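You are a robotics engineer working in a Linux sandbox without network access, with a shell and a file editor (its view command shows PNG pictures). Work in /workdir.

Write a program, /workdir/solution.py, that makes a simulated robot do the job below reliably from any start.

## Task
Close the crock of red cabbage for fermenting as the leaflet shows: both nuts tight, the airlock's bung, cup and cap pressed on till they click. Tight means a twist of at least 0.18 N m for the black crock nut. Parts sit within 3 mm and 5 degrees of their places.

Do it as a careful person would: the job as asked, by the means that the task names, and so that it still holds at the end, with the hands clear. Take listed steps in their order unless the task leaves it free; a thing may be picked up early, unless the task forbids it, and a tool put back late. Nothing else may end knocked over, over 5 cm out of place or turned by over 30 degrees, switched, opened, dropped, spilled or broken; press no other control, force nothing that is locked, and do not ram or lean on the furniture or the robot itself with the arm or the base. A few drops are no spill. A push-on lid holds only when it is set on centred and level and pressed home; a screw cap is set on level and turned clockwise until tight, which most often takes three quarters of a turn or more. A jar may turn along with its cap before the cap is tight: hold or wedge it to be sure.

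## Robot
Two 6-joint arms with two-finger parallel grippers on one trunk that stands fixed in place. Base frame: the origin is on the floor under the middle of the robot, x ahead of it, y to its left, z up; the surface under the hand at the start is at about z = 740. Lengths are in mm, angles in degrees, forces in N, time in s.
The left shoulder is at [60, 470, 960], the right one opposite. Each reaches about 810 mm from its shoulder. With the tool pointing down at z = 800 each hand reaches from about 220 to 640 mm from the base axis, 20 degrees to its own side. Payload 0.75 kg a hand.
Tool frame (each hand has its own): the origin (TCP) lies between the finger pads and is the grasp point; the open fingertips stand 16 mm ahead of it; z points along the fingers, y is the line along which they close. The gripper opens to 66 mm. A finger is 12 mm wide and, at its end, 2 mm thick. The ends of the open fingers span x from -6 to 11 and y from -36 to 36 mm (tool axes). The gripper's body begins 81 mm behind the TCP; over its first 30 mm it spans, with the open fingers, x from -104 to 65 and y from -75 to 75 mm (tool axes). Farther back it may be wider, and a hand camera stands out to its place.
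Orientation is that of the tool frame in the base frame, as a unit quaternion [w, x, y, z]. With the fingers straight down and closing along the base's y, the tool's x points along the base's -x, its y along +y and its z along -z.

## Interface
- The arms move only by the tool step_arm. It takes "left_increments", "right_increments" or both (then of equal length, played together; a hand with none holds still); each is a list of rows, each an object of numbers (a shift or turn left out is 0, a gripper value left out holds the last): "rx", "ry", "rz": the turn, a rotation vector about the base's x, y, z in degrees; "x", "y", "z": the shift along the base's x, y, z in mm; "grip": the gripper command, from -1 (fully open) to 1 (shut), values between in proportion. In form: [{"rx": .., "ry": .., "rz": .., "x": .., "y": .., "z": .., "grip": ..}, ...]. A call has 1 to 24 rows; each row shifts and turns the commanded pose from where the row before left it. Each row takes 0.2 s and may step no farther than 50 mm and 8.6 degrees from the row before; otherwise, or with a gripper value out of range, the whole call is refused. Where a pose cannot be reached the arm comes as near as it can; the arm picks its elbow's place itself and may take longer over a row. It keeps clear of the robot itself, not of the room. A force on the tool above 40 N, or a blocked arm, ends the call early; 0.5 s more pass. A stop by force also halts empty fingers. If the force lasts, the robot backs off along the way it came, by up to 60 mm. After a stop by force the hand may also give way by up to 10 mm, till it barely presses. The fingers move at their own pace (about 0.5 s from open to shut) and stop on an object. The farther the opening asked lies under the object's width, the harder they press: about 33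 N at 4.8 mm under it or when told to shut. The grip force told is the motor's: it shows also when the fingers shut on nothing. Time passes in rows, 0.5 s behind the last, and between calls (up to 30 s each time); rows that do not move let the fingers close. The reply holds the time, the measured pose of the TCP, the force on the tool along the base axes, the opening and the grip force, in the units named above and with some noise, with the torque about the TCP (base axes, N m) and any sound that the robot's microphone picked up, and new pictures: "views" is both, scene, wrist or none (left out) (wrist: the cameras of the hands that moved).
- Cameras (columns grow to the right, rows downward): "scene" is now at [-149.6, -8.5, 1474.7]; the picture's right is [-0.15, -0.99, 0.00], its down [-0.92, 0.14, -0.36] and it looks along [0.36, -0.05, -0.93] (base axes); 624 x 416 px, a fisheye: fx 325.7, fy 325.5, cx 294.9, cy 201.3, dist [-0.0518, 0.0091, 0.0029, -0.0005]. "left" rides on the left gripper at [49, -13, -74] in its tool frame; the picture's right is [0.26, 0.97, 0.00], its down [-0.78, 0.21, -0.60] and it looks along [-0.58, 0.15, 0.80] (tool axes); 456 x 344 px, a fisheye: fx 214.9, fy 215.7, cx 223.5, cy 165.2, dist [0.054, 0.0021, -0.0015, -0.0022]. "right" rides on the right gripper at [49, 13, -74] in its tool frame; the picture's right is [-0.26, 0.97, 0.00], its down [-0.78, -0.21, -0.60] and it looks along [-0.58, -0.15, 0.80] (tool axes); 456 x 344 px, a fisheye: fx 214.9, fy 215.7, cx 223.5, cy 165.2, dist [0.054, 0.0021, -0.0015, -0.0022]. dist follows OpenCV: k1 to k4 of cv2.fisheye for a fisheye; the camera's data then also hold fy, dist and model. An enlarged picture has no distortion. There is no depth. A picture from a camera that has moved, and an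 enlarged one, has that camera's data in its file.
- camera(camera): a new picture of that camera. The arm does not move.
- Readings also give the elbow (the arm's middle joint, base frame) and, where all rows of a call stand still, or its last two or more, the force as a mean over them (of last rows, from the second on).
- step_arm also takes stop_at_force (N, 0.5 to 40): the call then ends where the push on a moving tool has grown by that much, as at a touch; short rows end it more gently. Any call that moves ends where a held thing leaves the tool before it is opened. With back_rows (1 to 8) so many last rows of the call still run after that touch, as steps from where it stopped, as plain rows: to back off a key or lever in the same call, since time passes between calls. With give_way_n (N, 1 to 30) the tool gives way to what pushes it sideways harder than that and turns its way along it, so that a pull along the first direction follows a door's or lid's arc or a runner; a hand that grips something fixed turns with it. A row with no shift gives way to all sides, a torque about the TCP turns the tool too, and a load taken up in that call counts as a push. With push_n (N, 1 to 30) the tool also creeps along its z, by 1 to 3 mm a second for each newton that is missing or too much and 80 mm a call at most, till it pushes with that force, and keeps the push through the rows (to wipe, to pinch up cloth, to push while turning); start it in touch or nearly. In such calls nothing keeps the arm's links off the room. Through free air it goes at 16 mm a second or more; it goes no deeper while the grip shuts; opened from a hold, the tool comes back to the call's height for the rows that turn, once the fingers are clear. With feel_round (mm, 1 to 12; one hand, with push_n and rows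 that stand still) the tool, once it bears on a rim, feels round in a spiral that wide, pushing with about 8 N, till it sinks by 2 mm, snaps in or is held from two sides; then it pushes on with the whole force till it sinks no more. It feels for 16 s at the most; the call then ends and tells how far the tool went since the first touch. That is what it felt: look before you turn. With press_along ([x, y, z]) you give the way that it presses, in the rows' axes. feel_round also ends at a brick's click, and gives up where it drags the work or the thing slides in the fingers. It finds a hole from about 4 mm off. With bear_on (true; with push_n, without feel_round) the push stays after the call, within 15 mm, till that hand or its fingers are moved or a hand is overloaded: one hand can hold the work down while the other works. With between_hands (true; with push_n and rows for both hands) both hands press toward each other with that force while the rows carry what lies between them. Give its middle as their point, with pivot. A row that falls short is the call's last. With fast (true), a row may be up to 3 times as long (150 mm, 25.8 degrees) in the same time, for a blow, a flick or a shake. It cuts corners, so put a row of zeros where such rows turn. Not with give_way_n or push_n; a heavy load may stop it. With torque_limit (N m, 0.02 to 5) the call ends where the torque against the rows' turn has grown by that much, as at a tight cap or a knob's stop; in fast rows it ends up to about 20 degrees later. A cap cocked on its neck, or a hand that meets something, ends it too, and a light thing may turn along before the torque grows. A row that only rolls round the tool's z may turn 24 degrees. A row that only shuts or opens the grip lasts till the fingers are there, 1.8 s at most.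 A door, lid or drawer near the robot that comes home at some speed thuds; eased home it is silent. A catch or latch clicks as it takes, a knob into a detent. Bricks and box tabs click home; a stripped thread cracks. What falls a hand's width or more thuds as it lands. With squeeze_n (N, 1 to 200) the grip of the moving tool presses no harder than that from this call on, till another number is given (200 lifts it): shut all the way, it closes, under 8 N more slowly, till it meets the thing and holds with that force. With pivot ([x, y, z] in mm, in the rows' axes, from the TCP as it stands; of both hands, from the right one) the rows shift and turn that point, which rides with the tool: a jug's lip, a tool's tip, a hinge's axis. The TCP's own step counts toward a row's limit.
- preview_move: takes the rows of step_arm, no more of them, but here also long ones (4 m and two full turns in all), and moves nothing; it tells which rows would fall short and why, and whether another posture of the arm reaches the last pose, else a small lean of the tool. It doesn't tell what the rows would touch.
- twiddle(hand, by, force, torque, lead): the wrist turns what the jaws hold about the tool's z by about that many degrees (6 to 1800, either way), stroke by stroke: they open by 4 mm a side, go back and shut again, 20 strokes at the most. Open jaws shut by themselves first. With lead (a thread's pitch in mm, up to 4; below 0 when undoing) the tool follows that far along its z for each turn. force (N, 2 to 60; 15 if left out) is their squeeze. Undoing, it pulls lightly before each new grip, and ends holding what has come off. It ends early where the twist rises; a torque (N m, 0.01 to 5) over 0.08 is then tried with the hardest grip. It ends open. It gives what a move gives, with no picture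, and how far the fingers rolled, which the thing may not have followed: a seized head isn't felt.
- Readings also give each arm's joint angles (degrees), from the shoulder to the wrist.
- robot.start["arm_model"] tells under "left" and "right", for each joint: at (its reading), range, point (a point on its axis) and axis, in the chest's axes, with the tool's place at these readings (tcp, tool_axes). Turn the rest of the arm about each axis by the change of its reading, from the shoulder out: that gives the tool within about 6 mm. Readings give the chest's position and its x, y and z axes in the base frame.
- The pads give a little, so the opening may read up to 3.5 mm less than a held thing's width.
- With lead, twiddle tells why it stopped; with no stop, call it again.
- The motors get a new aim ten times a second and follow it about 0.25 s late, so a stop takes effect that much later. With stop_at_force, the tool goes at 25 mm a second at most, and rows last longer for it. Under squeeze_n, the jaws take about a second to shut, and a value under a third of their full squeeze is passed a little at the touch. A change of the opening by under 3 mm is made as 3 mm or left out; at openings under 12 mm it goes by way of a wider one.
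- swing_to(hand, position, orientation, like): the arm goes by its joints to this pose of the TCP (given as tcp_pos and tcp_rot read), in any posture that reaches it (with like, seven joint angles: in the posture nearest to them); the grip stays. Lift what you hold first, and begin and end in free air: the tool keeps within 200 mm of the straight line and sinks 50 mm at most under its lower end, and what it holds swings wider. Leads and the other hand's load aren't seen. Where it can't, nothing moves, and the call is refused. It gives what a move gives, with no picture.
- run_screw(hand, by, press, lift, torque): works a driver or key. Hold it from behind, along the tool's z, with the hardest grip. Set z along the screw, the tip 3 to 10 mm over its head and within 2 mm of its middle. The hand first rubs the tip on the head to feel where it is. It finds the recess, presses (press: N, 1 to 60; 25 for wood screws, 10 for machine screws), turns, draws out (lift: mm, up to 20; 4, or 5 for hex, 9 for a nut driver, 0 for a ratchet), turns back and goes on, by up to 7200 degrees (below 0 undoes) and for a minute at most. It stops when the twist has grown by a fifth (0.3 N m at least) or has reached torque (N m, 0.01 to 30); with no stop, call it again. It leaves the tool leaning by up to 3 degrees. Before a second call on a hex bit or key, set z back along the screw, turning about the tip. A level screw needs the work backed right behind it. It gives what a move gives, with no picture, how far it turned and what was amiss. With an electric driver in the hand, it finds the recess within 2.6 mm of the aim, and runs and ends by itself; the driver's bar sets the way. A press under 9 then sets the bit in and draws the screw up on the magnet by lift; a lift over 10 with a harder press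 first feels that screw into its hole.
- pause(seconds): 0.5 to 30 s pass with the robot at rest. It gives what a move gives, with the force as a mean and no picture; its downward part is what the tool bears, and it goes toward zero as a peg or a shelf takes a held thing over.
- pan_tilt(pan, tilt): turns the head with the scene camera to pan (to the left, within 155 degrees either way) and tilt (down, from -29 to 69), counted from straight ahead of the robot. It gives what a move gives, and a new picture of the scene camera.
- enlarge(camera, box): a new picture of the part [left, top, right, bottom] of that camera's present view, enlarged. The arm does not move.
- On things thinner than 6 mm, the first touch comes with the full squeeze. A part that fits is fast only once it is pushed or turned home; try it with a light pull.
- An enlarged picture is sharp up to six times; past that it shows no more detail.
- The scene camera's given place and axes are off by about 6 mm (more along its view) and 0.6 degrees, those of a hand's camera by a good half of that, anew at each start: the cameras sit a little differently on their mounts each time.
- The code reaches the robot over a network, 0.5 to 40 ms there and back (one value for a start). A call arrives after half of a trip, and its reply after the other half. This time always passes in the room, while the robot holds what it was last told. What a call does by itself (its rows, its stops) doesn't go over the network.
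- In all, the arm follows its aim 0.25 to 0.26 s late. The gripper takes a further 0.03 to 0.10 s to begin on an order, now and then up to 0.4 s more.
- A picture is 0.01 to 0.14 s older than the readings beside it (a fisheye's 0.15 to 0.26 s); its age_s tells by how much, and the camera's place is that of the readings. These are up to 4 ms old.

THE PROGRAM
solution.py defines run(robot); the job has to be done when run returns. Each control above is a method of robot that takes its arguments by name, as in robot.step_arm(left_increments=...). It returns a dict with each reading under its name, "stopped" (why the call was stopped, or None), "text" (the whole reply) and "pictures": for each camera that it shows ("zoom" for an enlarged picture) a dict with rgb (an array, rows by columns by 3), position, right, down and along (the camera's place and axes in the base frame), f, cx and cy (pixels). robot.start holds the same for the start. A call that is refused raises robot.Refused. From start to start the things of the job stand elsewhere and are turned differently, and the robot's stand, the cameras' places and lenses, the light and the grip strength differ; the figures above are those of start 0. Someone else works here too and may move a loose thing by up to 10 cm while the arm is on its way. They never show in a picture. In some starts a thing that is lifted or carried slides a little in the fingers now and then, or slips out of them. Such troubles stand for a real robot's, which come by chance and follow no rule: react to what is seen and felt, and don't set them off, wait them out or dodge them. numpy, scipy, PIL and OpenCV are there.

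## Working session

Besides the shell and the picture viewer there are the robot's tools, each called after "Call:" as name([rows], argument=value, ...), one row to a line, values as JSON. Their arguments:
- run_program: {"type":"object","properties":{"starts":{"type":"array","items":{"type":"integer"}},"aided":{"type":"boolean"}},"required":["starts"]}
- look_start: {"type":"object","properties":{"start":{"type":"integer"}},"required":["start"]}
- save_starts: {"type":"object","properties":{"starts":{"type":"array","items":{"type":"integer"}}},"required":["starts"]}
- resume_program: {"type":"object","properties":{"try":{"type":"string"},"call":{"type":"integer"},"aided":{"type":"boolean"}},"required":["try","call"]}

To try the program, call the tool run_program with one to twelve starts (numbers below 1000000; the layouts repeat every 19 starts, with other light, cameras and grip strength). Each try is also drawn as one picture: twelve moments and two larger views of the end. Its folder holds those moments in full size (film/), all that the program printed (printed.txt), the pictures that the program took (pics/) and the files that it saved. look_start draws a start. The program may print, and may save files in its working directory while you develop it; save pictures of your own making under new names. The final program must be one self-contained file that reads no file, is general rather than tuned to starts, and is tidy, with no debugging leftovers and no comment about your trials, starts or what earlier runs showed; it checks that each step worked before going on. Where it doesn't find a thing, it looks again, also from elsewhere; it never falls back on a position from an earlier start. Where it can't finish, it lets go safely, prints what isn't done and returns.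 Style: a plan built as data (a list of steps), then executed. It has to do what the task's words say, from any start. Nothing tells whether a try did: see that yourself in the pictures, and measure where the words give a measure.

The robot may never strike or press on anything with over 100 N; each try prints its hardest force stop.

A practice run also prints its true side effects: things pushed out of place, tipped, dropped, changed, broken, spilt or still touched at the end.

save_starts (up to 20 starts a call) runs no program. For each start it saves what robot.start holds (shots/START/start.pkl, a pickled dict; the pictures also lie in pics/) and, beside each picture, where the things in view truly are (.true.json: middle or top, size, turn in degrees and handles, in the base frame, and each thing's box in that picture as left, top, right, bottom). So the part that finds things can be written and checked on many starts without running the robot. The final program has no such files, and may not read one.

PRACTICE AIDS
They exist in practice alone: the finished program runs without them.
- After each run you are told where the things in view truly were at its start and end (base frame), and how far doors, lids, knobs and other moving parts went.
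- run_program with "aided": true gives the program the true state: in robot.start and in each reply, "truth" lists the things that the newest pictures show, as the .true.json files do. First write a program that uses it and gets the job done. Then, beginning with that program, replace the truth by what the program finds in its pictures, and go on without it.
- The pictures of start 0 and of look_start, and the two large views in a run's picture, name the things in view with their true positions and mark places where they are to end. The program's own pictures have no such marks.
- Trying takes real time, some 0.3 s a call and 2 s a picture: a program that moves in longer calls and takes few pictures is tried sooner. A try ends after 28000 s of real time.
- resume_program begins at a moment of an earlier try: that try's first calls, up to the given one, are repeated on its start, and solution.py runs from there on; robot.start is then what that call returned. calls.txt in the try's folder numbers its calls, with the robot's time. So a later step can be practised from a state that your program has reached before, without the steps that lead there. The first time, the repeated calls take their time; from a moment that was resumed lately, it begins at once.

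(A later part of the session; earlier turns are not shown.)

```bash
cd /workdir && cat parts/e_sight.py
```

```text
# ---------------------------------------------------------------- Looking

GOOD_FIT, SURE_FIT = 0.42, 0.5
ON_TABLE = (4, 4, 0.2, 0.1, 0.1, 3)
PROPPED = (3, 3, 2, 3, 3, 3)
IN_HAND = (1.5, 1.5, 1.5, 3, 3, 3)
COLOUR_SPREAD = np.array([0.35, 0.12, 0.11])


class Sight:
    """Keeps the belief up to date from the three cameras."""

    def __init__(self, robot):
        self.robot, self.belief, self.lenses = robot, Belief(), robot.start['pictures']
        self.hands, self.cameras, self.mounts, self.widths = {}, {}, {}, {}
        for side in SIDES:
            self.hands[side] = hand = HandFrame(self.belief, side, tool_pose(robot.start, side))
            self.mounts[side] = inv(hand.read) @ camera_pose(self.lenses[side])
            self.cameras[side] = Frame(self.belief, self.mounts[side], (2.5, 2.5, 4.5, 0.3, 0.3, 0.3), hand)
            self.widths[side] = robot.start[side + '_gripper_width']
        self.cameras['scene'] = Frame(self.belief, camera_pose(self.lenses['scene']), (4, 4, 8, 0.5, 0.5, 0.5))
        self.things = {name: Thing(self.belief, name, kind) for label, kind in KINDS.items()
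                       for name in (('left nut', 'right nut') if label == 'nut' else (label,))}
        self.table, self.sounds, self.enough = None, [], GOOD_FIT

    def ask(self, control, **arguments):
        """Calls the robot, and takes in the sounds and readings of its reply."""
        try:
            reply = getattr(self.robot, control)(**arguments)
        except self.robot.Refused as refusal:
            raise Trouble('%s is refused: %s' % (control, refusal))
        self.sounds += re.findall('[a-z]+', str(reply.get('heard', '')))
        for side, hand in self.hands.items():
            if side + '_tcp_pos' in reply:
                hand.take_reading(tool_pose(reply, side))
                self.widths[side] = reply[side + '_gripper_width']
        return reply

    def known(self, *but):
        return [thing for thing in self.things.values() if thing.known and thing not in but]

    def picture(self, camera, X, margin=6):
        """An enlarged picture round the points X, or None if they are out of view."""
        lens, X = self.lenses[camera], carry(inv(self.cameras[camera].T), X)
        size = np.array(np.shape(lens['rgb'])[1::-1])
        X = X[X[:, 2] > 0.5 * norm(X, axis=1)]
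        if not len(X):
            return None
        uv = fisheye_pixel(lens, X)
        half = np.maximum(np.ptp(uv, axis=0) / 2 + margin, max(size[0] / 11, 42 * lens['f'] / norm(X.mean(0))))
        middle = (uv.min(0) + uv.max(0)) / 2
        low, high = np.maximum(middle - half, 0), np.minimum(middle + half, size)
        if (high - low).min() < 30:
            return None
        pic = Picture(self.ask('enlarge', camera=camera, box=[int(v) for v in (*low, *high)])['pictures']['zoom'])
        if camera in SIDES:
            self.hands[camera].take_reading(pic.T @ inv(self.mounts[camera]))
        return pic

    def in_the_way(self, camera, thing, company):
        """The shapes, with their poses in the camera, that lie before or behind the thing, farthest first."""
        back = inv(self.cameras[camera].T)
        bodies = [(other.kind.shape, back @ other.T, other.middle, other.radius)
                  for other in self.known(thing, *company)]
        for side, hand in self.hands.items():
            bodies.append((fingers(self.widths[side] - 0.5), back @ hand.T, (0, 0, -35), 90))
            if side != camera:
                bodies.append((HAND_BODY, back @ hand.T, (0, 0, -130), 130))
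                bodies.append(([FOREARM], back @ hand.chain(hand.read)[0][2], (150, 0, 0), 160))
        at = carry(back, thing.centre)
        reach = max(norm(other.centre - thing.centre) + other.radius for other in [thing, *company]) + 15

        def width(X, radius):
            return np.degrees(np.arcsin(radius / norm(X))) if norm(X) > radius else 180
        bodies.sort(key=lambda body: -norm(carry(body[1], body[2])))
        return [(shape, where) for shape, where, middle, radius in bodies for X in [carry(where, middle)]
                if angle(X, at) < width(X, radius) + width(at, reach)]

    def sighting(self, camera, thing):
        """The thing's pose in the camera, its Jacobian, and its covariance with what any one picture gets wrong."""
        where, H = thing.seen_from(self.cameras[camera])
        eye, size = inv(where)[:3, 3], thing.radius
        blur = np.diag([0.1 ** 2 + (norm(eye) / 3000) ** 2] * 3 + [0.1 ** 2 + (8 / size) ** 2] * 3)
        blur[:3, :3] += np.outer(eye, eye) * (0.002 + 0.1 / size) ** 2
        return where, H, H @ self.belief.P @ H.T + blur

    def observe(self, pic, camera, thing, doubt=None, company=()):
        """Fits the thing, as one with its company, in the picture, and believes a good fit. Gives its quality.

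        The thing may have moved by `doubt` or by three times that, but only a clearly better fit proves it.
        """
        if pic is None:
            return 0.
        where, H, S = self.sighting(camera, thing)
        if any(other.root is not thing.root for other in company):
            S += np.eye(6)
        shape, others = thing.shape(company), self.in_the_way(camera, thing, company)
        fit, moved = fit_shape(pic, shape, where, S, others), np.zeros(6)
        for times, needless in ((1, 0.8), (3, 0.55)):
            if doubt and fit.outline and fit.quality < needless:
                wider = fit_shape(pic, shape, where, S + times ** 2 * thing.doubt(doubt), others)
                if (wider.quality > max(1.2 * fit.quality + 0.04, SURE_FIT)
                        and wider.support > 1.15 * fit.support + thing.radius / 4):
                    fit, moved = wider, np.multiply(doubt, times)
        self.last_fit, self.last_S = fit, S #DEV
        if fit.quality > GOOD_FIT:
            thing.loosen(moved)
            self.belief.correct(H, S + thing.doubt(moved), fit.nudge, fit.info)
        return fit.quality

    def look(self, camera, thing, doubt=None, company=()):
        """Takes a picture of the thing and observes it there."""
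        return self.observe(self.picture(camera, carry(thing.T, thing.cloud[::5])), camera, thing, doubt, company)

    def insist(self, thing, quality):
        if quality < self.enough:
            raise Trouble('the %s is not where it was' % thing.name)

    def expect(self, camera, thing):
        """Sees the loose thing where it is believed to lie, or else forgets where and how it lay."""
        quality = self.look(camera, thing, PROPPED if thing.kind.props else ON_TABLE)
        thing.known = quality >= self.enough
        self.insist(thing, quality)

    def see_table(self, side):
        """Learns how a hand lies from all things in its view: first from all as one, which no stray edge can fake."""
        things = sorted(self.known(self.things['leaflet']), key=lambda thing: -thing.radius)
        pic = self.picture(side, cloud_of(things), 25)
        if self.observe(pic, side, things[0], None, things) < GOOD_FIT:
            return False
        for thing in things:
            self.observe(pic, side, thing)
        return True

    def see_fingers(self, side):
        """Learns from the fingertips how the hand's camera sits on its mount."""
        camera, width = self.cameras[side], self.widths[side]
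        tips = carry(self.hands[side].T, list(product((-12, 18), (-width / 2 - 14, width / 2 + 14), (-8, 16))))
        pic, where = self.picture(side, tips), inv(camera.local)
        H = np.zeros((6, len(self.belief.P)))
        H[:, camera.index] = -passed_on(where)
        S = H @ self.belief.P @ H.T + np.diag([0.15] * 6) ** 2
        fit = fit_shape(pic, fingers(width), where, S)
        if fit.quality > GOOD_FIT:
            self.belief.correct(H, S, fit.nudge, fit.info)
        return fit.quality > GOOD_FIT

    def overview(self):
        """A picture of all that the arms reach, and its colours against the table's. It also finds the table."""
        pic = self.picture('scene', list(product((230, 800), (-560, 560), (TABLE,))))
        log = np.log(cv2.GaussianBlur(pic.rgb, (0, 0), 1) + 12)
        greenness = cv2.morphologyEx(log @ np.float32([-1.5, 2.1, -0.6]), cv2.MORPH_OPEN, np.ones((5, 5)))
        green = np.uint8(greenness > np.percentile(greenness, 97) - 0.09)
        _, labels, stats, _ = cv2.connectedComponentsWithStats(cv2.dilate(green, np.ones((25, 25))))
        top = (labels == 1 + stats[1:, cv2.CC_STAT_AREA].argmax()) & (green > 0)
        if self.table is None:
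            corners = self.on_plane(pic, cv2.convexHull(np.argwhere(top)[:, ::-1].astype(np.int32))[:, 0], TABLE)
            self.table = cv2.boxPoints(cv2.minAreaRect(corners[:, :2].astype(np.float32)))
        log -= np.median(log[top], 0)
        return pic, np.stack([log.mean(-1), log[..., 0] - log[..., 1], log[..., 2] - log[..., 1]], -1)

    def on_plane(self, pic, uv, z):
        T = self.cameras['scene'].T
        rays = np.c_[(uv - pic.c) / pic.f, np.ones(len(uv))] @ T[:3, :3].T
        return T[:3, 3] + rays * (z - T[2, 3]) / rays[:, 2:]

    def inside_table(self, xy):
        """How far a point lies inside the table's edge."""
        return cv2.pointPolygonTest(self.table, (float(xy[0]), float(xy[1])), True)

    def spots(self, pic, colours, thing):
        """Up to three places where the overview shows a patch of the thing's colour and size."""
        colour, inner, outer, height = thing.mark
        cell = max(2.5, outer / 16)
        grid = np.stack(np.meshgrid(np.arange(150, 950, cell), np.arange(-750, 750, cell), [TABLE + height]), -1)[:, :, 0]
        alike = np.exp(-0.5 * (((colours - colour) / COLOUR_SPREAD) ** 2).sum(-1)).astype(np.float32)
        camera = self.cameras['scene'].T
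        plan = sample(alike, pic.pixel(carry(inv(camera), grid)))
        half = int((1.6 * outer + 4) / cell)
        r = np.hypot(*np.mgrid[-half:half + 1, -half:half + 1]) * cell
        patch = (r >= inner) & (r <= outer)
        round_it = ((r > 1.2 * outer + 2) & (r < 1.6 * outer + 4)) | (r < inner - 18)
        score = cv2.filter2D(plan, -1, patch / patch.sum() - 0.8 * round_it / round_it.sum())
        peaks = (score == cv2.dilate(score, np.ones((half, half)))) & (score > 0.1)
        twins = [other for other in self.known(*thing.stack) if other.name == 'leaflet'
                 or norm((np.array(other.kind.mark[0]) - colour) / COLOUR_SPREAD) < 2]
        found = []
        for value, X in sorted(zip(score[peaks], grid[peaks]), key=lambda peak: -peak[0]):
            behind = self.on_plane(pic, pic.pixel(carry(inv(camera), [X])), TABLE + max(1, height - 40))
            taken = any(body.hides(carry(inv(other.T), behind), carry(inv(other.T), camera[:3, 3]))[0]
                        for other in twins for body in other.kind.shape if body.look != BRINE)
            if self.inside_table(X) > -6 and not taken and not any(norm(other.centre - X) < 16 for other in twins):
                found.append((value, X))
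        return [(value, X) for value, X in found[:3] if value > 0.55 * found[0][0]]

    def find(self, thing, pic, colours):
        """Looks for the thing all over the table, in every way that it may lie."""
        kind, tried = thing.kind, []
        thing.known = False
        spots = self.spots(pic, colours, thing)
        if thing.name == 'holder' and self.things['cup'].known:
            spots.append((0.1, np.r_[self.things['cup'].centre[:2], TABLE + 14]))
        for value, X in spots:
            zoom = self.picture('scene', np.r_[circle(8), [[0, 0, 0.7], [0, 0, -0.7]]] * (thing.radius + 12) + X)
            for tilt in kind.rests + kind.props if zoom else ():
                lying, propped = 0 < tilt < 180, tilt in kind.props
                for yaw in range(0, 360 if lying else kind.period or 1, 30 if kind.period != 360 else 90):
                    T = shift(z=3 * propped) @ thing.resting(X, tilt, yaw)
                    sigma = np.r_[[4 + thing.radius / 10] * 2, [2.5 if propped else 0.2] * 3,
                                  14 if lying or kind.period else 0.1]
                    thing.put(T, sigma)
                    where, H, S = self.sighting('scene', thing)
                    fit = fit_shape(zoom, thing.shape(thing.stack), where, S, self.in_the_way('scene', thing, thing.stack))
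                    tried.append((fit.quality + 0.3 * value - tilt / 2500 - 0.03 * lying * propped, T, sigma, H, S, fit))
        if tried:
            _, T, sigma, H, S, fit = max(tried, key=lambda entry: entry[0])
            if fit.quality > GOOD_FIT:
                thing.put(T, sigma)
                self.belief.correct(H, S, fit.nudge, fit.info)
                thing.known = True
        return thing.known

    def find_turn(self, pic, thing):
        """Tries the stack in every turn about its axis: lugs are small, and a wrong turn fits nearly as well."""
        where, _, S = self.sighting('scene', thing)
        S += thing.doubt((1, 1, 0, 0, 0, 5))
        shape, others = thing.shape(thing.stack), self.in_the_way('scene', thing, thing.stack)
        fits = {yaw: fit_shape(pic, shape, where @ turn('z', yaw), S, others) for yaw in range(-90, 90, 15)}
        yaw = max(fits, key=lambda yaw: fits[yaw].quality + 0.03 * (yaw == 0))
        if fits[yaw].quality > GOOD_FIT and abs(yaw + fits[yaw].nudge[5]) > 4:
            print('  TURNED', yaw + fits[yaw].nudge[5], np.array([fit.quality for fit in fits.values()])) #DEV
            thing.spin(yaw + fits[yaw].nudge[5])
            thing.loosen((1, 1, 0, 0, 0, 3))

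    def inspect(self, root):
        """Looks closely at a stack from the head, at the whole and at each thing. Gives each thing's quality."""
        pic = self.picture('scene', cloud_of(root.stack), 12)
        if pic and self.things['lid'].parent is not root:
            self.find_turn(pic, root)
        self.observe(pic, 'scene', root, ON_TABLE, root.stack)
        return {thing: self.observe(pic, 'scene', thing) for thing in root.stack}


def tool_pose(reply, side):
    return pose(Rotation.from_quat(np.roll(reply[side + '_tcp_rot'], -1)).as_matrix(), reply[side + '_tcp_pos'])
```

```bash
cd /workdir && cat parts/f_arm.py parts/g_choose.py
```

```text
# ---------------------------------------------------------------- Keeping clear

class Hand:
    """The hand's bulk at an opening, with what it holds. All but the fingertips keep a wider berth."""

    def __init__(self, width, held=None):
        self.blocks = fingers(width) + HAND_BODY
        berth = [0, 2, 6] * 2 + [8] * len(HAND_BODY)
        if held is not None:
            low, high = held.cloud.min(0), held.cloud.max(0)
            self.blocks.append(Block(carry(held.local, list(product(*zip(low, high))))))
            berth.append(0)
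        self.planes = np.concatenate([block.planes - [0, 0, 0, gap] for block, gap in zip(self.blocks, berth)])
        self.firsts = np.cumsum([0] + [len(block.planes) for block in self.blocks[:-1]])
        self.corners = np.concatenate([block.v for block in self.blocks])
        self.berth = np.repeat(berth, 8)

    def room(self, T, cloud):
        """The least gap to the table, the robot's deck and the points of the cloud."""
        corners = carry(T, self.corners)
        gap = (np.minimum(corners[:, 2] - TABLE, ROBOT_DECK.distance(corners) - 6) - self.berth).min()
        X = carry(inv(T), cloud[((cloud > corners.min(0) - 40) & (cloud < corners.max(0) + 40)).all(1)])
        if len(X):
            gap = min(gap, np.maximum.reduceat(self.planes[:, :3] @ X.T + self.planes[:, 3:], self.firsts).min())
        return gap


def cloud_of(things):
    return np.concatenate([carry(thing.T, thing.cloud) for thing in things] + [np.zeros((0, 3))])


# ---------------------------------------------------------------- Moving an arm

class Arm:
    """Moves one hand to true poses. The aim (the command, as joint angles) allows for droop and friction."""
    FRICTION = np.array([0.12, 1.05, 0.3, 0.12, 0.12, 0.12])
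    SCATTER = np.array([0.04, 0.3, 0.5, 0.15, 0.3, 0.15])
    SOFTNESS = np.array([0.45, 0.34, 0.16, 1.6, 0.9, 4])
    REACH = 585

    def __init__(self, sight, side):
        self.sight, self.side, self.frame, self.reply = sight, side, sight.hands[side], sight.robot.start
        self.robot = sight.robot #DEV
        self.aim, self.droop, self.held = self.q, np.array([0, 0.5, 0.2, 0, 0, 0]), None
        self.home = shift(270, 490 * SIDES[side], 1070) @ pointing(0, 10)

    @property
    def q(self):
        return joints(self.side, self.frame.read)

    @property
    def T(self):
        return self.frame.T

    @property
    def foot(self):
        return (self.held or self).T

    @property
    def width(self):
        return self.sight.widths[self.side]

    def joints_for(self, T):
        return joints(self.side, self.frame.reading_for(T))

    @property
    def parked(self):
        return norm(difference(self.T, self.home)[:3]) < 40

    @property
    def push(self):
        return self.reply[self.side + '_force'][2]

    def send(self, rows, **options):
        for first in range(0, len(rows), 24):
            self.reply = self.sight.ask('step_arm', **{self.side + '_increments': rows[first:first + 24]}, **options)
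            if self.reply['stopped']:
                break
        return self.reply['stopped']

    def aim_at(self, aims, stride=40, rest=1, **options):
        """Leads the command through these joint angles."""
        poses, rows = [forward(self.side, aim) for aim in [self.aim, *aims]], []
        for A, B in zip(poses, poses[1:]):
            d = difference(A, B)
            count = int(max(norm(d[:3]) / stride, norm(d[3:]) / 8)) + 1
            rows += [dict(zip(('x', 'y', 'z', 'rx', 'ry', 'rz'), map(float, d / count)))] * count
        stopped = self.send(rows + [{'x': 0}] * rest, **options)
        self.aim = aims[-1]
        if stopped:
            self.aim = self.q
            raise Trouble('the %s arm was stopped: %s' % (self.side, stopped))

    def follow(self, path, rest=1):
        """Runs through these joint angles in free air."""
        aims, last = [], self.q
        lead = np.clip(self.aim + self.droop - last, -self.FRICTION, self.FRICTION)
        for q in path:
            moves = np.abs(q - last) > self.SCATTER
            lead = np.where(moves, self.FRICTION * np.sign(q - last), lead)
            aims += [q + lead] if aims else [last + lead, q + lead]
            last = np.where(moves, q, last)
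        self.aim_at(list(aims - self.droop), rest=rest)
        lead = self.aim + self.droop - self.q
        self.droop -= lead - np.clip(lead, -self.FRICTION, self.FRICTION)

    def anchor(self):
        """Makes sure that the robot's command is the aim: an error in it would swing round with every roll."""
        self.aim = np.clip(self.aim, LOWEST - 2, HIGHEST + 2)
        T = forward(self.side, self.aim)
        self.sight.ask('swing_to', hand=self.side, position=T[:3, 3].tolist(),
                       orientation=np.roll(Rotation.from_matrix(T[:3, :3]).as_quat(), 1).tolist(),
                       like=list(self.reply[self.side + '_joint angles']))

    def miss(self, T):
        """The shift and turn from the hand's pose to T, at the foot of what it holds."""
        foot = np.eye(4) if self.held is None else self.held.local
        return difference(self.T @ foot, T @ foot)

    def aside(self, T):
        return norm(self.miss(T)[[0, 1, 5]])

    def askew(self, T):
        return norm(self.miss(T)[3:5])

    def mend(self, T, height=False):
        """Joint steps that bring the hand over T, or to its height too. The shoulder rests, as it would stick."""
        J = rates(self.frame.chain(self.frame.read)[0], self.foot[:3, 3])
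        weighed = J.T * [1, 1, 0.5 * height, 0.5, 0.5, 2]
        sloth = np.diag([0.1, 1e4, 0.1 if height else 1e4, 0.1, 0.1, 0.1])
        return np.linalg.solve(weighed @ J + sloth, weighed @ self.miss(T))

    def steer(self, T, down=0., gain=0.6, rest=0):
        """Leads the command so far down, and by a share of what the hand lies aside of T."""
        self.aim_at([self.aim + gain * self.mend(T) + self.joints_for(shift(z=-down) @ self.T) - self.q], rest=rest)
        if VERBOSE > 1: print('  steer', self.robot.n, -self.miss(T), self.q[1:3], self.reply[self.side + '_force']) #DEV

    def line_up(self, T, tolerance):
        for _ in range(7):
            if self.aside(T) < tolerance:
                break
            self.steer(T)

    def lower(self, T, pace=3., force=7.):
        """Goes straight down to T; tells whether it bears on something before."""
        heights, pushes = [-self.miss(T)[2]], []
        for _ in range(int(max(heights[0], 0) / pace) + 12):
            if heights[-1] < 1:
                break
            self.steer(T, np.clip(0.7 * heights[-1], 1, pace))
            heights.append(-self.miss(T)[2])
            pushes.append(self.push)
            if len(pushes) > 2 and np.mean(pushes[-2:]) > force and heights[-3] - heights[-1] < 0.6 * pace:
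                return True
        return False

    def relax(self):
        self.aim_at([self.q - self.droop])

    def press(self, T, done):
        """Pushes straight down ever harder, keeping over T, until a little after it is done or the push is firm."""
        pushes, more = [0, 0], 3
        while more and len(pushes) < 36 and np.mean(pushes[-2:]) < 32:
            if done() and norm(self.reply[self.side + '_force']) > 27:
                break
            more -= done()
            J = rates(self.frame.chain(self.frame.read)[0], self.foot[:3, 3])
            try:
                self.aim_at([self.aim - 2 * self.SOFTNESS * np.degrees(J[2]) / 1000 + 0.7 * self.mend(T)], rest=0)
            except Trouble:
                break
            pushes.append(self.push)
            print('  press', self.robot.n, -self.miss(T), self.reply[self.side + '_force'], self.width) #DEV
        self.relax()

    def line(self, A, B, pace):
        d = difference(A, B)
        count = int(max(norm(d[:3]) / pace, norm(d[3:]) / 5)) + 1
        return [self.joints_for(between(A, B, (k + 1) / count)) for k in range(count)]

    def move(self, T, tolerance=3, pace=12):
        """Goes straight to T, and corrects until it is there."""
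        for _ in range(6):
            self.follow(self.line(self.T, T, pace))
            miss = difference(self.T, T)
            if norm(miss[:3] * [1, 1, 0.6]) < tolerance and norm(miss[3:]) < tolerance:
                break
        return miss

    def sink(self, T):
        """Comes down to T in one go, which leaves the joints' slack taken up for going on down."""
        self.follow(self.line(self.T, T, 6))

    def rise(self, height, tolerance=8):
        self.move(self.within_reach(shift(z=height) @ self.T), tolerance, 8)

    def within_reach(self, T):
        wrist = T[:3, 3] - 200 * T[:3, 2] - shoulder(self.side)
        excess = max(0, norm(wrist[:2]) - np.sqrt(max(self.REACH ** 2 - wrist[2] ** 2, 0)))
        return shift(*-excess * unit(wrist[:2])) @ T

    def ascent(self, T, height, room):
        """The corners of a way up from T to the height. It first steps out from under what would be in the way."""
        def corners(aside):
            out = self.within_reach(shift(*aside) @ T)
            return [T, out, self.within_reach(shift(z=max(0, height - T[2, 3])) @ out)]

        def least_room(way):
            return min(room(between(A, B, share)) for A, B in zip(way, way[1:])
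                       for share in np.linspace(1, 0, int(norm(difference(A, B)[:3]) / 15) + 1, endpoint=False))
        need, best = min(12, room(T)) - 2, None
        for aside in [(0, 0)] + [far * way[:2] for far in (25, 50, 90) for way in np.roll(circle(8), 4, 0)]:
            gap = least_room(corners(aside))
            best = max(best or (gap, 0, 0), (gap, *aside))
            if gap > need:
                break
        return corners(best[1:])

    def travel(self, T, tolerance=6):
        """Goes up, across and down to T, as low as is clear of all things."""
        self.anchor()
        room = partial(Hand(self.width, self.held).room, cloud=cloud_of(self.sight.known(self.held)))
        need = np.clip(min(room(self.T), room(T)) + 4, 12, 25)
        for height in range(760, 1200, 30):
            up, down = self.ascent(self.T, height, room), self.ascent(T, height, room)[::-1]
            qa, qb = self.joints_for(up[-1]), self.joints_for(down[0])
            count = int(max(np.abs(qb - qa).max() / 4, norm(difference(up[-1], down[0])[:3]) / 22)) + 1
            across = qa + (qb - qa) * (0.5 - 0.5 * np.cos(np.linspace(0, np.pi, count + 1)[1:, None]))
            if all(room(self.frame.true(forward(self.side, q))) > need for q in across):
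                break
        rising, falling = [[q for A, B in zip(way, way[1:]) for q in self.line(A, B, 15)] for way in (up, down)]
        self.follow(rising + list(across) + falling, rest=2)
        miss = difference(self.T, T)
        if norm(miss[:3]) > tolerance:
            miss = self.move(T, tolerance)
        if norm(miss[:3]) > 20:
            raise Trouble('the %s hand falls short by %.0f mm' % (self.side, norm(miss[:3])))

    def grips(self, thing):
        return -4 < thing.kind.grip.width - self.width < thing.kind.grip.give

    @property
    def squashes(self):
        """Whether the held thing is pressed out of the shape by which it is known."""
        return self.held.kind.grip.soft and self.width < self.held.kind.grip.width - 3.5

    def hold(self, thing):
        self.held, self.frame.load = thing, thing.kind.mass if thing else 0
        self.frame.absorb(0)
        if thing:
            thing.attach(self.frame)

    def open(self, width):
        self.send([{'grip': float(np.clip(1 - width / 33, -1, 1))}, {'x': 0}])

    def release(self):
        """Opens as wide as there is room for; on the wall of a ring, only a little."""
        cloud, widths = cloud_of(self.sight.known(self.held)), np.minimum(self.width + np.array([30, 22, 16, 12]), OPEN)
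        if self.held and self.held.kind.grip.offset:
            self.open(self.held.kind.grip.width + 5.5)
        else:
            self.open(next((width for width in widths if Hand(width).room(self.T, cloud) > 2), self.width + 9))
        self.hold(None)

    def shut(self, squeeze=200):
        self.send([{'grip': 1}] + [{'x': 0}] * 3, squeeze_n=squeeze)

    def park(self):
        if not self.parked:
            self.travel(self.home, 20)


# ---------------------------------------------------------------- Choosing arm and grasp

LEANS = np.arange(-180, 180, 7.5)
YAWS = np.arange(0, 360, 15)
OPEN = 66
Way = namedtuple('Way', 'cost side thing grasp goal')
Stop = namedtuple('Stop', 'T cost blockers')


def grasps(grip):
    """The hand's poses on a thing, by hold, lean and yaw."""
    pad = shift(-2.8, 0, grip.depth - 16)
    holds = [[shift(0, side * grip.offset, height) @ pointing(0, lean) @ pad for lean in LEANS]
             for height in grip.heights for side in ((1, -1) if grip.offset else (0,))]
    return np.array([turn('z', yaw) for yaw in YAWS]) @ np.array(holds)[:, :, None]


def posture_costs(side, poses, lift):
    """How awkward it is to come down on each of these poses from `lift` above. A stretched arm is unsteady."""
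    flat = poses.reshape(-1, 4, 4)
    low, high = joints(side, flat), joints(side, shift(z=lift) @ flat)
    costs = strain(low) + 0.5 * strain(high) + (low[:, 3] / 120) ** 2 + (low[:, 5] / 200) ** 2
    costs += (np.maximum(70 - low[:, 2], 0) / 17) ** 2
    return costs.reshape(poses.shape[:-2])


def room_costs(poses, costs, hand, cloud):
    """Adds how tight it is for the hand at each pose. As a last resort it may use up a little of its berth."""
    costs = np.where((poses[..., 2, :3] @ hand.corners.T + poses[..., 2, 3:]).min(-1) > TABLE + 0.5, costs, np.inf)
    for k in map(tuple, np.argwhere(np.isfinite(costs))):
        gap = hand.room(poses[k], cloud)
        if gap > -2:
            gap = min(gap, hand.room(shift(z=35) @ poses[k], cloud))
        costs[k] += 4 / (gap + 0.5) if gap > 0.3 else 6.5 - 5 * gap if gap > -2 else np.inf
    return costs


def opening(grip):
    return min(OPEN, grip.width + 14)


class Chooser:
    """Finds the hand and grasp that take a thing to its goal, if need be by way of a stop on the table."""

    def __init__(self, sight, thing, goal, lift):
        self.sight, self.thing, self.goal, self.grip = sight, thing, goal, thing.kind.grip
        self.grasps, self.tilt = grasps(self.grip), thing.lying if thing.tilt > 45 else 0
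        self.level = np.eye(4) if thing.kind.period else turn('z', heading(thing.T[2, :2]))
        self.picks = self.costs(thing.T @ self.level, 50, opening(self.grip))
        self.puts = self.costs(goal, lift, self.grip.width + 7, np.where(abs(LEANS) < 70, (LEANS / 40) ** 2, np.inf)[:, None])
        for costs in self.puts.values():
            costs[2:] = np.inf

    def costs(self, T, lift, width=None, extra=0, gone=()):
        """For each hand, what each grasp costs on the thing at T. Without a width, room is not minded."""
        poses, found = T @ self.grasps, {}
        for side in SIDES:
            costs = posture_costs(side, poses, lift) + 6 * poses[..., 2, 1] ** 2 + extra
            if width:
                cloud = np.r_[cloud_of(self.sight.known(self.thing, *gone)), carry(T, self.thing.cloud)]
                costs = room_costs(poses, costs, Hand(width), cloud)
            found[side] = costs
        return found

    def hop(self, picks, puts, goal):
        """The best way from a pick to a put with one hold."""
        ways = []
        for side in SIDES:
            put = puts[side]
            if self.thing.kind.period:
                total = picks[side] + np.minimum(put, np.roll(put, len(YAWS) // 2, -1))
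            else:
                total = picks[side] + put.min(-1, keepdims=True)
            best = np.unravel_index(total.argmin(), total.shape)
            ways.append(Way(total[best], side, self.thing, self.level @ self.grasps[best], goal))
        return min(ways, key=lambda way: way.cost)

    def stops(self, reserved):
        """Places on the table that a hand fit to pick and one fit to put both reach. Much smaller things may make way."""
        thing, found = self.thing, []
        places = np.array([xy for xy in product(range(260, 720, 12), range(-400, 400, 12))
                           if self.sight.inside_table(xy) > thing.radius / 2 + 25])
        for costs in (self.picks, self.puts):
            places = places[np.any([(norm(places - shoulder(side)[:2], axis=1) < 745) & np.isfinite(costs[side].min())
                                    for side in SIDES], 0)]
        small = [other for other in self.sight.known() if other.kind.grip and other.parent is None
                 and other.radius < 0.5 * thing.radius and not other.tilt > 45]
        clouds = [np.r_[cloud_of(self.sight.known(thing, *small)), reserved]] + [cloud_of([other]) for other in small]
        trees = [cKDTree(cloud[:, :2]) for cloud in clouds]
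        for yaw in range(0, 360 if self.tilt else thing.kind.period or 1, 30) if len(places) else ():
            T = thing.resting((0, 0), self.tilt, yaw)
            plan = carry(T, thing.cloud)[:, :2]
            plan = plan[np.unique((plan / 10).round(), axis=0, return_index=True)[1]]
            gaps = np.array([tree.query(places[:, None] + plan, distance_upper_bound=60)[0].min(1) for tree in trees])
            for xy, gap in zip(places, gaps.T):
                blockers = [other for other, near in zip(small, gap[1:] <= 11) if near]
                if gap[0] > 11:
                    found.append(Stop(shift(*xy) @ T, 1.5 + 8 / (gap[gap > 11].min() - 8) + 2.5 * len(blockers), blockers))
        return [found[k] for k in np.random.default_rng(0).permutation(len(found))[:700]]

    def by_stop(self, stop, width=None, extra=0):
        there = self.costs(stop.T, 50, width, extra, stop.blockers)
        first = self.hop(self.picks, there, stop.T)
        return first._replace(cost=first.cost + stop.cost + self.hop(there, self.puts, self.goal).cost)

    def detour(self, reserved=np.zeros((0, 3))):
        """The first move of the best way by a stop: that of the thing itself, or of another that has to make way."""
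        alone, width = self.thing.resting((600, 0), self.tilt), opening(self.grip)
        bare = room_costs(alone @ self.grasps, np.zeros(self.grasps.shape[:3]), Hand(width), carry(alone, self.thing.cloud))
        likely = sorted(self.stops(reserved), key=lambda stop: self.by_stop(stop, extra=bare).cost)[:36:3]
        way, stop = min([(self.by_stop(stop, width), stop) for stop in likely], key=lambda pair: pair[0].cost,
                        default=(Way(np.inf, *[None] * 4), None))
        if np.isfinite(way.cost) and stop.blockers:
            taken = carry(stop.T @ np.diag([1.2, 1.2, 1, 1]), self.thing.cloud)
            first = Chooser(self.sight, stop.blockers[0], shift(*self.goal[:2, 3], TABLE + 170), 20).detour(taken)
            return first._replace(cost=way.cost if np.isfinite(first.cost) else np.inf)
        return way

    def best(self):
        way = self.hop(self.picks, self.puts, self.goal)
        if way.cost > 6.5:
            way = min(way, self.detour(), key=lambda way: way.cost)
        if not np.isfinite(way.cost):
            raise Trouble('no grasp reaches the ' + self.thing.name)
        return way
```

```bash
cd /workdir && cat parts/g_wind.py parts/h_work.py parts/z_run.py
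```

```text
# ---------------------------------------------------------------- Turning a nut

class Winder:
    """Turns a nut clockwise in strokes about its stud. The shoulder rests, as it would stick where it turns back."""
    GAP, PITCH, SNUG = 42, 1.0, 0.22
    SHARES = np.linspace(0, 1, 13)

    def __init__(self, sight, arms, nut, seat):
        self.sight, self.nut, self.seat = sight, nut, seat
        self.home, self.bias, self.share, self.excess = self.place, np.zeros(6), 0, 0
        hand, cloud = Hand(self.GAP), cloud_of(sight.known(nut))
        for self.lean, self.arm in product(range(0, 55, 3), arms):
            self.half = min(75, np.degrees(np.arccos(1 - 14 / max(14, 200 * np.sin(np.radians(self.lean))))))
            middle = self.arm.joints_for(self.hand_at(self.home, 0.7 * self.half, self.lean))
            if middle[2] > 52:
                self.plan(middle[1])
                if np.isfinite(strain(self.path)).all() and min(hand.room(T, cloud) for T in self.poses) > 0:
                    return
        raise Trouble('no hand can turn the ' + nut.name)

    @property
    def place(self):
        return np.r_[self.nut.centre[:2], (self.nut.parent.T @ self.seat)[2, 3] + 14]

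    @property
    def gap(self):
        """How far the nut stands over its seat."""
        return self.nut.local[2, 3] - self.seat[2, 3]

    def hand_at(self, place, yaw, lean):
        azimuth = heading(self.home - shoulder(self.arm.side))
        return shift(*place) @ pointing(azimuth + yaw, lean) @ shift(-2.8, 0, -10.5)

    def plan(self, level):
        """Lays out a stroke with the shoulder at this angle. It draws the nut a little toward where it first was."""
        pull, self.poses = np.clip(0.5 * (self.home - self.place), -1.2, 1.2), []
        for share in self.SHARES:
            at, yaw, lean = self.place + share * pull, self.half * (1 - 2 * share), self.lean
            for _ in range(3):
                a, b = [self.arm.joints_for(self.hand_at(at, yaw, lean + more))[1] for more in (0, 1)]
                lean -= np.clip((a - level) / (b - a), -6, 6)
            self.poses.append(self.hand_at(at, yaw, lean))
        self.path = np.array([self.arm.joints_for(T) for T in self.poses])

    def aims(self, start, end):
        """The commands from one share of the stroke to another."""
        way = np.clip(np.gradient(self.path, axis=0) / 0.15, -1, 1) * (1 if end > start else -1)
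        aims = self.path + way * Arm.FRICTION + self.bias
        aims[:, 1] = self.arm.aim[1]
        return list(interp1d(self.SHARES, aims, axis=0)(np.linspace(start, end, int(11.9 * abs(end - start)) + 2)))

    def look(self):
        sight, side = self.sight, self.arm.side
        pic = sight.picture(side, carry(self.nut.T, self.nut.cloud), 45)
        sight.observe(pic, side, self.nut.root, ON_TABLE, self.nut.root.stack)
        sight.insist(self.nut, sight.observe(pic, side, self.nut, IN_HAND))

    def approach(self):
        arm = self.arm
        arm.open(self.GAP)
        arm.travel(arm.within_reach(shift(z=40) @ self.poses[0]))
        self.look()
        self.plan(self.path[0, 1])
        arm.move(arm.within_reach(shift(z=35) @ self.poses[0]), 4)
        arm.sink(shift(z=14) @ self.poses[0])
        arm.line_up(self.poses[0], 1.5)
        arm.lower(self.poses[0], 5)
        arm.aim_at([arm.aim - [0, 0.6, 0, 0, 0, 0]])

    def grip(self, squeeze):
        """Swings back, and grips the nut where it is now seen."""
        arm = self.arm
        if self.share:
            arm.aim_at(self.aims(self.share, 0), rest=0)
        self.look()
        self.plan(arm.q[1])
        for _ in range(5):
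            if norm(arm.miss(self.poses[0])[:3] * [1, 1, 0.4]) < 1:
                break
            arm.aim_at([arm.aim + 0.6 * arm.mend(self.poses[0], True)], rest=0)
        self.bias += arm.aim - self.aims(0, 0)[0]
        arm.shut(squeeze)

    def stroke(self, squeeze, pace, enough):
        """Turns in steps of `pace` degrees. Tells whether the twists beyond a snug one have summed up to enough."""
        arm, shares = self.arm, np.linspace(0, 1, int(2 * self.half / pace) + 2)
        self.grip(squeeze)
        twists = []
        for start, self.share in zip(shares, shares[1:]):
            arm.aim_at(self.aims(start, self.share)[int(start > 0):], rest=0)
            self.twist = arm.reply[arm.side + '_ft_torque'][2]
            twists.append(self.twist)
            self.excess = max(0, self.excess + self.twist - self.SNUG)
            if self.excess > enough:
                break
        print('  stroke', self.sight.robot.n, 'gap %.1f' % self.gap, 'drift', (self.place - self.home)[:2].round(1), twists, arm.width) #DEV
        arm.open(self.GAP)
        self.nut.absorb(np.r_[0, 0, -self.PITCH * self.share * self.half / 180, 0, 0, 0])
        self.nut.loosen((0, 0, 0.2, 0, 0, 0))
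        self.nut.parent.loosen((1.5, 1.5, 0, 0, 0, 1))
        return self.excess > enough

    def run_down(self, gap):
        if not any(self.gap < gap or self.stroke(20, 40, 0.08) for _ in range(int(2000 / self.half))):
            raise Trouble('the %s does not go down its stud' % self.nut.name)

    def tighten(self):
        self.run_down(1.3)
        if not any(self.stroke(200, 8, 0.33) for _ in range(int(500 / self.half))) or self.gap > 1.8:
            raise Trouble('the %s does not get tight' % self.nut.name)


# ---------------------------------------------------------------- The job

# The thing goes onto another, to a seat in that one's frame, where it has some play. The heights count from the seat:
# at `entry` it begins to go in; it is let go at `drop`, or else lowered till it bears, which is at `stop` before it is
# turned or pressed. A nut is first run down to `gap` only: alone, it would lever the lid up on the other side.
Step = namedtuple('Step', 'action thing onto seat entry drop stop gap play', defaults=(0, 0, 0, 0, 0.4))
LEFT_STUD, RIGHT_STUD = shift(STUD, 0, 118.8), shift(-STUD, 0, 118.8)
PLAN = [
    Step('lay', 'press', 'crock', shift(z=55), entry=52, play=2),
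    Step('lay', 'weight', 'press', shift(z=5.07), entry=37, drop=11, play=1),
    Step('lay', 'gasket', 'crock', shift(z=100.1), entry=7, drop=7, play=1.3),
    Step('lay', 'lid', 'crock', shift(z=108.8), entry=23.9),
    Step('screw_on', 'left nut', 'crock', LEFT_STUD, entry=13.9, stop=6.5, gap=3.5),
    Step('screw_on', 'right nut', 'crock', RIGHT_STUD, entry=13.9, stop=6.5, gap=1.5),
    Step('tighten', 'left nut', 'crock', LEFT_STUD),
    Step('tighten', 'right nut', 'crock', RIGHT_STUD),
    Step('tighten', 'left nut', 'crock', LEFT_STUD),
    Step('press_home', 'bung', 'lid', shift(z=15.4), entry=13.1, stop=8),
    Step('press_home', 'cup', 'bung', shift(z=8), entry=16, stop=6),
    Step('lay', 'float', 'cup', shift(z=29), entry=33, drop=12, play=1),
    Step('press_home', 'cap', 'cup', shift(z=52), entry=10, stop=3),
]


class Job:
    def __init__(self, robot):
        self.robot, self.sight = robot, Sight(robot)
        self.things = self.sight.things
        self.arms = {side: Arm(self.sight, side) for side in SIDES}
        self.seat = self.origin = self.winder = None

    def parts(self, step):
        return self.things[step.thing], self.things[step.onto]

    # Finding things

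    def begin(self):
        """Finds everything, and learns how the arms and cameras lie from their readings."""
        self.park()
        self.sight.cameras['scene'].local = camera_pose(self.sight.ask('pan_tilt', pan=0, tilt=48)['pictures']['scene'])
        self.survey()
        if not self.things['crock'].known:
            raise Trouble('the crock is not found')
        for arm in self.arms.values():
            for width in (24, OPEN):
                arm.open(width)
                self.sight.see_fingers(arm.side)
            self.calibrate(arm)

    def calibrate(self, arm):
        crock, sign, views = self.things['crock'], SIDES[arm.side], 0
        for back, aside, height, azimuth, lean in ((150, 150, 1010, -40, 15), (130, 60, 960, -75, 25),
                                                   (170, 40, 930, -10, 10), (60, 130, 940, -40, -10)):
            T = shift(crock.T[0, 3] - back, crock.T[1, 3] + sign * aside, height) @ pointing(sign * azimuth, lean)
            arm.travel(arm.within_reach(T), 20)
            views += self.sight.see_table(arm.side)
        arm.park()
        if views < 2:
            raise Trouble('the %s camera does not make out the table' % arm.side)

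    def park(self):
        if self.winder:
            self.winder.arm.rise(50)
        self.winder = None
        for arm in self.arms.values():
            arm.park()

    def survey(self):
        """With the arms out of the way, checks where everything is, and looks for what isn't there."""
        self.park()
        sight = self.sight
        pic, colours = sight.overview()
        for thing in self.things.values():
            if thing.parent is None and not (thing.known and (
                    sight.observe(pic, 'scene', thing, ON_TABLE, thing.stack) > GOOD_FIT
                    or sight.look('scene', thing, ON_TABLE, thing.stack) > GOOD_FIT)):
                sight.find(thing, pic, colours)
        crock = self.things['crock']
        if crock.known:
            sight.inspect(crock)
            if crock.T[1, 0] < 0:
                crock.spin(180)

    # Taking things up and putting them down

    def fetch(self, step):
        """Gives the arm that holds the thing in a way fit for the step."""
        thing, onto = self.parts(step)
        for _ in range(7):
            self.survey()
            if not (thing.known and onto.root.known):
                raise Trouble('the %s is not found' % (onto.root if thing.known else thing).name)
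            for arm in self.arms.values():
                if arm.held is thing:
                    return arm
            goal = shift(z=step.drop) @ onto.T @ step.seat
            way = Chooser(self.sight, thing, goal, step.entry - step.drop + 12).best()
            arm = self.arms[way.side]
            self.pick(arm, way.thing, way.grasp)
            if way.goal is goal:
                return arm
            self.set_down(arm, way.goal)
        raise Trouble('no hold on the %s fits' % thing.name)

    def pick(self, arm, thing, grasp):
        grip, sight = thing.kind.grip, self.sight
        arm.open(opening(grip))
        arm.travel(arm.within_reach(shift(z=55) @ thing.T @ grasp))
        sight.expect(arm.side, thing)
        arm.move(arm.within_reach(shift(z=50) @ thing.T @ grasp), 5)
        arm.sink(shift(z=24) @ thing.T @ grasp)
        sight.expect(arm.side, thing)
        arm.line_up(thing.T @ grasp, 1.5)
        arm.lower(thing.T @ grasp, 6)
        sight.expect(arm.side, thing)
        arm.line_up(thing.T @ grasp, 0.8)
        arm.shut()
        print('gripped', thing.name, arm.width, arm.reply[arm.side + '_grip_force']) #DEV
        if not arm.grips(thing):
            raise Trouble('the %s is not between the fingers' % thing.name)
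        if self.clicked():
            raise Trouble('the %s has clicked home in the grip' % thing.name)
        self.origin = thing.T
        arm.hold(thing)
        thing.loosen(IN_HAND)
        arm.rise(45)
        if not arm.squashes:
            sight.look(arm.side, thing, IN_HAND)

    def let_go(self, arm, onto=None, drop=0):
        """Opens the hand and draws it up. Tells whether the thing is seen to stay."""
        thing = arm.held
        arm.release()
        thing.attach(onto)
        thing.local = shift(z=-0.8 * drop) @ thing.local
        thing.loosen((1, 1, 5, 1, 1, 1))
        if onto:
            onto.root.loosen((1.5, 1.5, 0, 0, 0, 1))
        seen = []
        for height in (25, 40):
            arm.rise(height)
            seen.append(self.sight.look(arm.side, thing, IN_HAND))
        print('laid', thing.name, difference(np.eye(4), thing.local), seen) #DEV
        return max(seen) > GOOD_FIT

    def set_down(self, arm, goal):
        T = goal @ self.best_turn(arm, goal, 30) @ inv(arm.held.local)
        arm.travel(arm.within_reach(shift(z=45) @ T))
        arm.sink(shift(z=20) @ T)
        arm.line_up(T, 2)
        arm.lower(shift(z=-8) @ T, 5)
        arm.relax()
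        self.let_go(arm)

    def best_turn(self, arm, goal, lift):
        """Of the turns about its axis that leave the held thing the same at its goal, the handiest."""
        thing = arm.held
        turns = np.array([turn('z', yaw) for yaw in range(0, 360, thing.kind.period or 5)])
        poses = goal @ turns @ inv(thing.local)
        costs = posture_costs(arm.side, poses, lift)
        if not np.isfinite(costs.min()):
            raise Trouble('with this hold on the %s, its place is out of reach' % thing.name)
        roomy = room_costs(poses, costs, Hand(arm.width + 4), cloud_of(self.sight.known(thing)))
        return turns[(roomy if np.isfinite(roomy.min()) else costs).argmin()]

    # Setting a thing onto another

    def over(self, step, height):
        """The hand's pose that holds the thing so high over its seat."""
        thing, onto = self.parts(step)
        return onto.T @ shift(z=height) @ self.seat @ inv(thing.local)

    def check(self, arm, step):
        """Looks again where the held thing and the one that takes it are."""
        thing, onto = self.parts(step)
        if not arm.grips(thing):
            raise Trouble('the %s has slipped out of the fingers' % thing.name)
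        sight, seen = self.sight, 0
        pic = sight.picture('scene', cloud_of([thing, onto.root]))
        if not arm.squashes:
            unsure = sight.look(arm.side, thing, IN_HAND) < GOOD_FIT
            sight.observe(pic, 'scene', thing, IN_HAND if unsure else None)
        root = onto.root
        for target, doubt, company in [(root, ON_TABLE, root.stack)] + [(onto, IN_HAND, ())] * (onto is not root):
            near = sight.look(arm.side, target, doubt, company)
            seen = max(seen, near, sight.observe(pic, 'scene', target, doubt if near < GOOD_FIT else None, company))
        print('offset', difference(onto.T @ self.seat, thing.T)) #DEV
        sight.insist(onto, seen)

    def sits(self, step, height, tilt=5):
        """Whether the thing is centred and level over its seat, and no more than so high."""
        thing, onto = self.parts(step)
        T = inv(onto.T @ step.seat) @ thing.T
        turned = thing.kind.period and abs(T[1, 0]) > 0.16
        return norm(T[:2, 3]) < 3.5 and T[2, 3] < height + 3 and angle(T[:3, 2], (0, 0, 1)) < tilt and not turned

    def insert(self, step, tilt=5):
        """Fetches the thing and lowers it into its place. Gives the arm, which still holds it."""
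        arm = self.fetch(step)
        goal = shift(z=step.drop) @ self.things[step.onto].T @ step.seat
        self.seat = step.seat @ self.best_turn(arm, goal, step.entry - step.drop + 12)
        arm.travel(arm.within_reach(self.over(step, step.entry + 40)))
        for tries in range(5):
            self.check(arm, step)
            if arm.aside(self.over(step, 0)) > 4:
                arm.move(arm.within_reach(self.over(step, step.entry + 40)), 4)
            arm.sink(self.over(step, step.entry + 18))
            self.check(arm, step)
            arm.line_up(self.over(step, 0), 1.5)
            arm.lower(self.over(step, step.entry + 7))
            self.check(arm, step)
            if arm.askew(self.over(step, 0)) < tilt / 2 + tries / 2:
                arm.line_up(self.over(step, 0), 0.5)
                if arm.lower(self.over(step, step.drop or -6), 2.5):
                    arm.relax()
                self.check(arm, step)
                if self.clicked() or self.sits(step, step.drop + step.stop, tilt):
                    return arm
            arm.follow(arm.line(arm.T, shift(z=max(0, arm.miss(self.over(step, step.entry + 8))[2])) @ arm.T, 3))
            arm.move(arm.within_reach(self.over(step, step.entry + 40)), 4)
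        raise Trouble('the %s does not go into its place' % step.thing)

    def leave(self, arm, step):
        """Lets go, and sees that the thing sits. In doubt it looks again from the head, there and all over the table."""
        thing, onto = self.parts(step)
        seat = shift(z=step.stop) @ self.seat
        if not (self.let_go(arm, onto, step.drop) and self.sits(step, step.stop)):
            self.park()
            thing.put(seat, (3, 3, 3, 3, 3, 3), onto)
            if self.sight.inspect(onto.root)[thing] < GOOD_FIT and not self.sight.find(thing, *self.sight.overview()):
                thing.put(seat, IN_HAND, onto)
                thing.known = True
            if not self.sits(step, step.stop):
                thing.attach(None)
                raise Trouble('the %s does not sit in its place' % thing.name)
        thing.put(seat, (step.play, step.play, 0.3, 0.3, 0.3, 0.3), onto)
        onto.root.loosen((1, 1, 0, 0, 0, 2))

    # The actions of the plan

    def lay(self, step):
        self.leave(self.insert(step), step)

    def screw_on(self, step):
        thing, onto = self.parts(step)
        if thing.parent is not onto:
            self.lay(step)
        self.wind(step).run_down(step.gap)

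    def tighten(self, step):
        self.wind(step).tighten()

    def wind(self, step):
        """Gives a winder whose hand is ready at the step's nut."""
        if not (self.winder and self.winder.nut.name == step.thing):
            self.survey()
            self.winder = Winder(self.sight, self.arms.values(), self.things[step.thing], step.seat)
            print('winder', self.winder.arm.side, self.winder.lean, self.winder.half) #DEV
            self.winder.approach()
        return self.winder

    def clicked(self):
        return [sound for sound in self.sight.sounds if sound in ('snap', 'click', 'pop')][-1:] in (['snap'], ['click'])

    def press_home(self, step):
        thing, onto = self.parts(step)
        if not self.clicked():
            arm = self.insert(step, 3.5)
            arm.press(self.over(step, 0), self.clicked)
            if self.let_go(arm, onto) and self.clicked() and thing.name != 'cup' and not self.sits(step, 0, 2.5):
                self.tamp(arm, thing)
        if not self.clicked():
            thing.attach(None)
            raise Trouble('the %s has not clicked' % step.thing)
        thing.put(step.seat, (0.3, 0.3, 0.3, 0.8, 0.8, 0.1), onto)

    def tamp(self, arm, thing):
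        """Levels a thing that has clicked home askew, with the fingertips on its high side."""
        high = -unit((thing.T[:3, 2] - thing.parent.T[:3, 2])[:2])
        top = carry(thing.T, 2 * thing.middle) + np.r_[11 * high, 0]
        T = pose(arm.T[:3, :3], top) @ shift(-3, 0, -16)
        arm.open(0)
        arm.move(shift(z=25) @ T)
        arm.sink(shift(z=10) @ T)
        arm.line_up(T, 1)
        arm.lower(shift(z=-8) @ T)
        arm.press(T, lambda: True)
        arm.rise(40)

    # Carrying out the plan

    def carry_out(self, step):
        self.sight.sounds.clear()
        self.persist(lambda: getattr(self, step.action)(step))

    def persist(self, action):
        for tries in range(7):
            self.sight.enough = max(0.15, 0.3 - 0.05 * tries)
            try:
                if tries:
                    self.recover(afresh=tries % 2 == 0)
                return action()
            except Trouble as trouble:
                print('Trouble:', trouble)
        raise Trouble('too many tries')

    def recover(self, afresh):
        """Draws the hands back. To begin afresh, it puts what they still hold back where it came from."""
        self.winder = None
        for arm in self.arms.values():
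            thing = arm.held
            if not thing or self.clicked() or not arm.grips(thing):
                arm.release()
                if thing:
                    thing.attach(None)
                    thing.known = self.clicked()
            if arm.T[2, 3] < 1000:
                arm.rise(50)
            if arm.held and afresh:
                self.set_down(arm, self.origin)

    def withdraw(self):
        self.recover(afresh=True)
        self.park()


def run(robot):
    job, to_do = Job(robot), list(PLAN)
    try:
        job.persist(job.begin)
        while to_do:
            job.carry_out(to_do[0])
            to_do.pop(0)
    except Trouble as trouble:
        print('Giving up:', trouble)
    try:
        job.persist(job.withdraw)
    except Trouble:
        print('Not done: take the hands clear')
    for step in to_do:
        print('Not done:', step.action.replace('_', ' '), 'the', step.thing)
```

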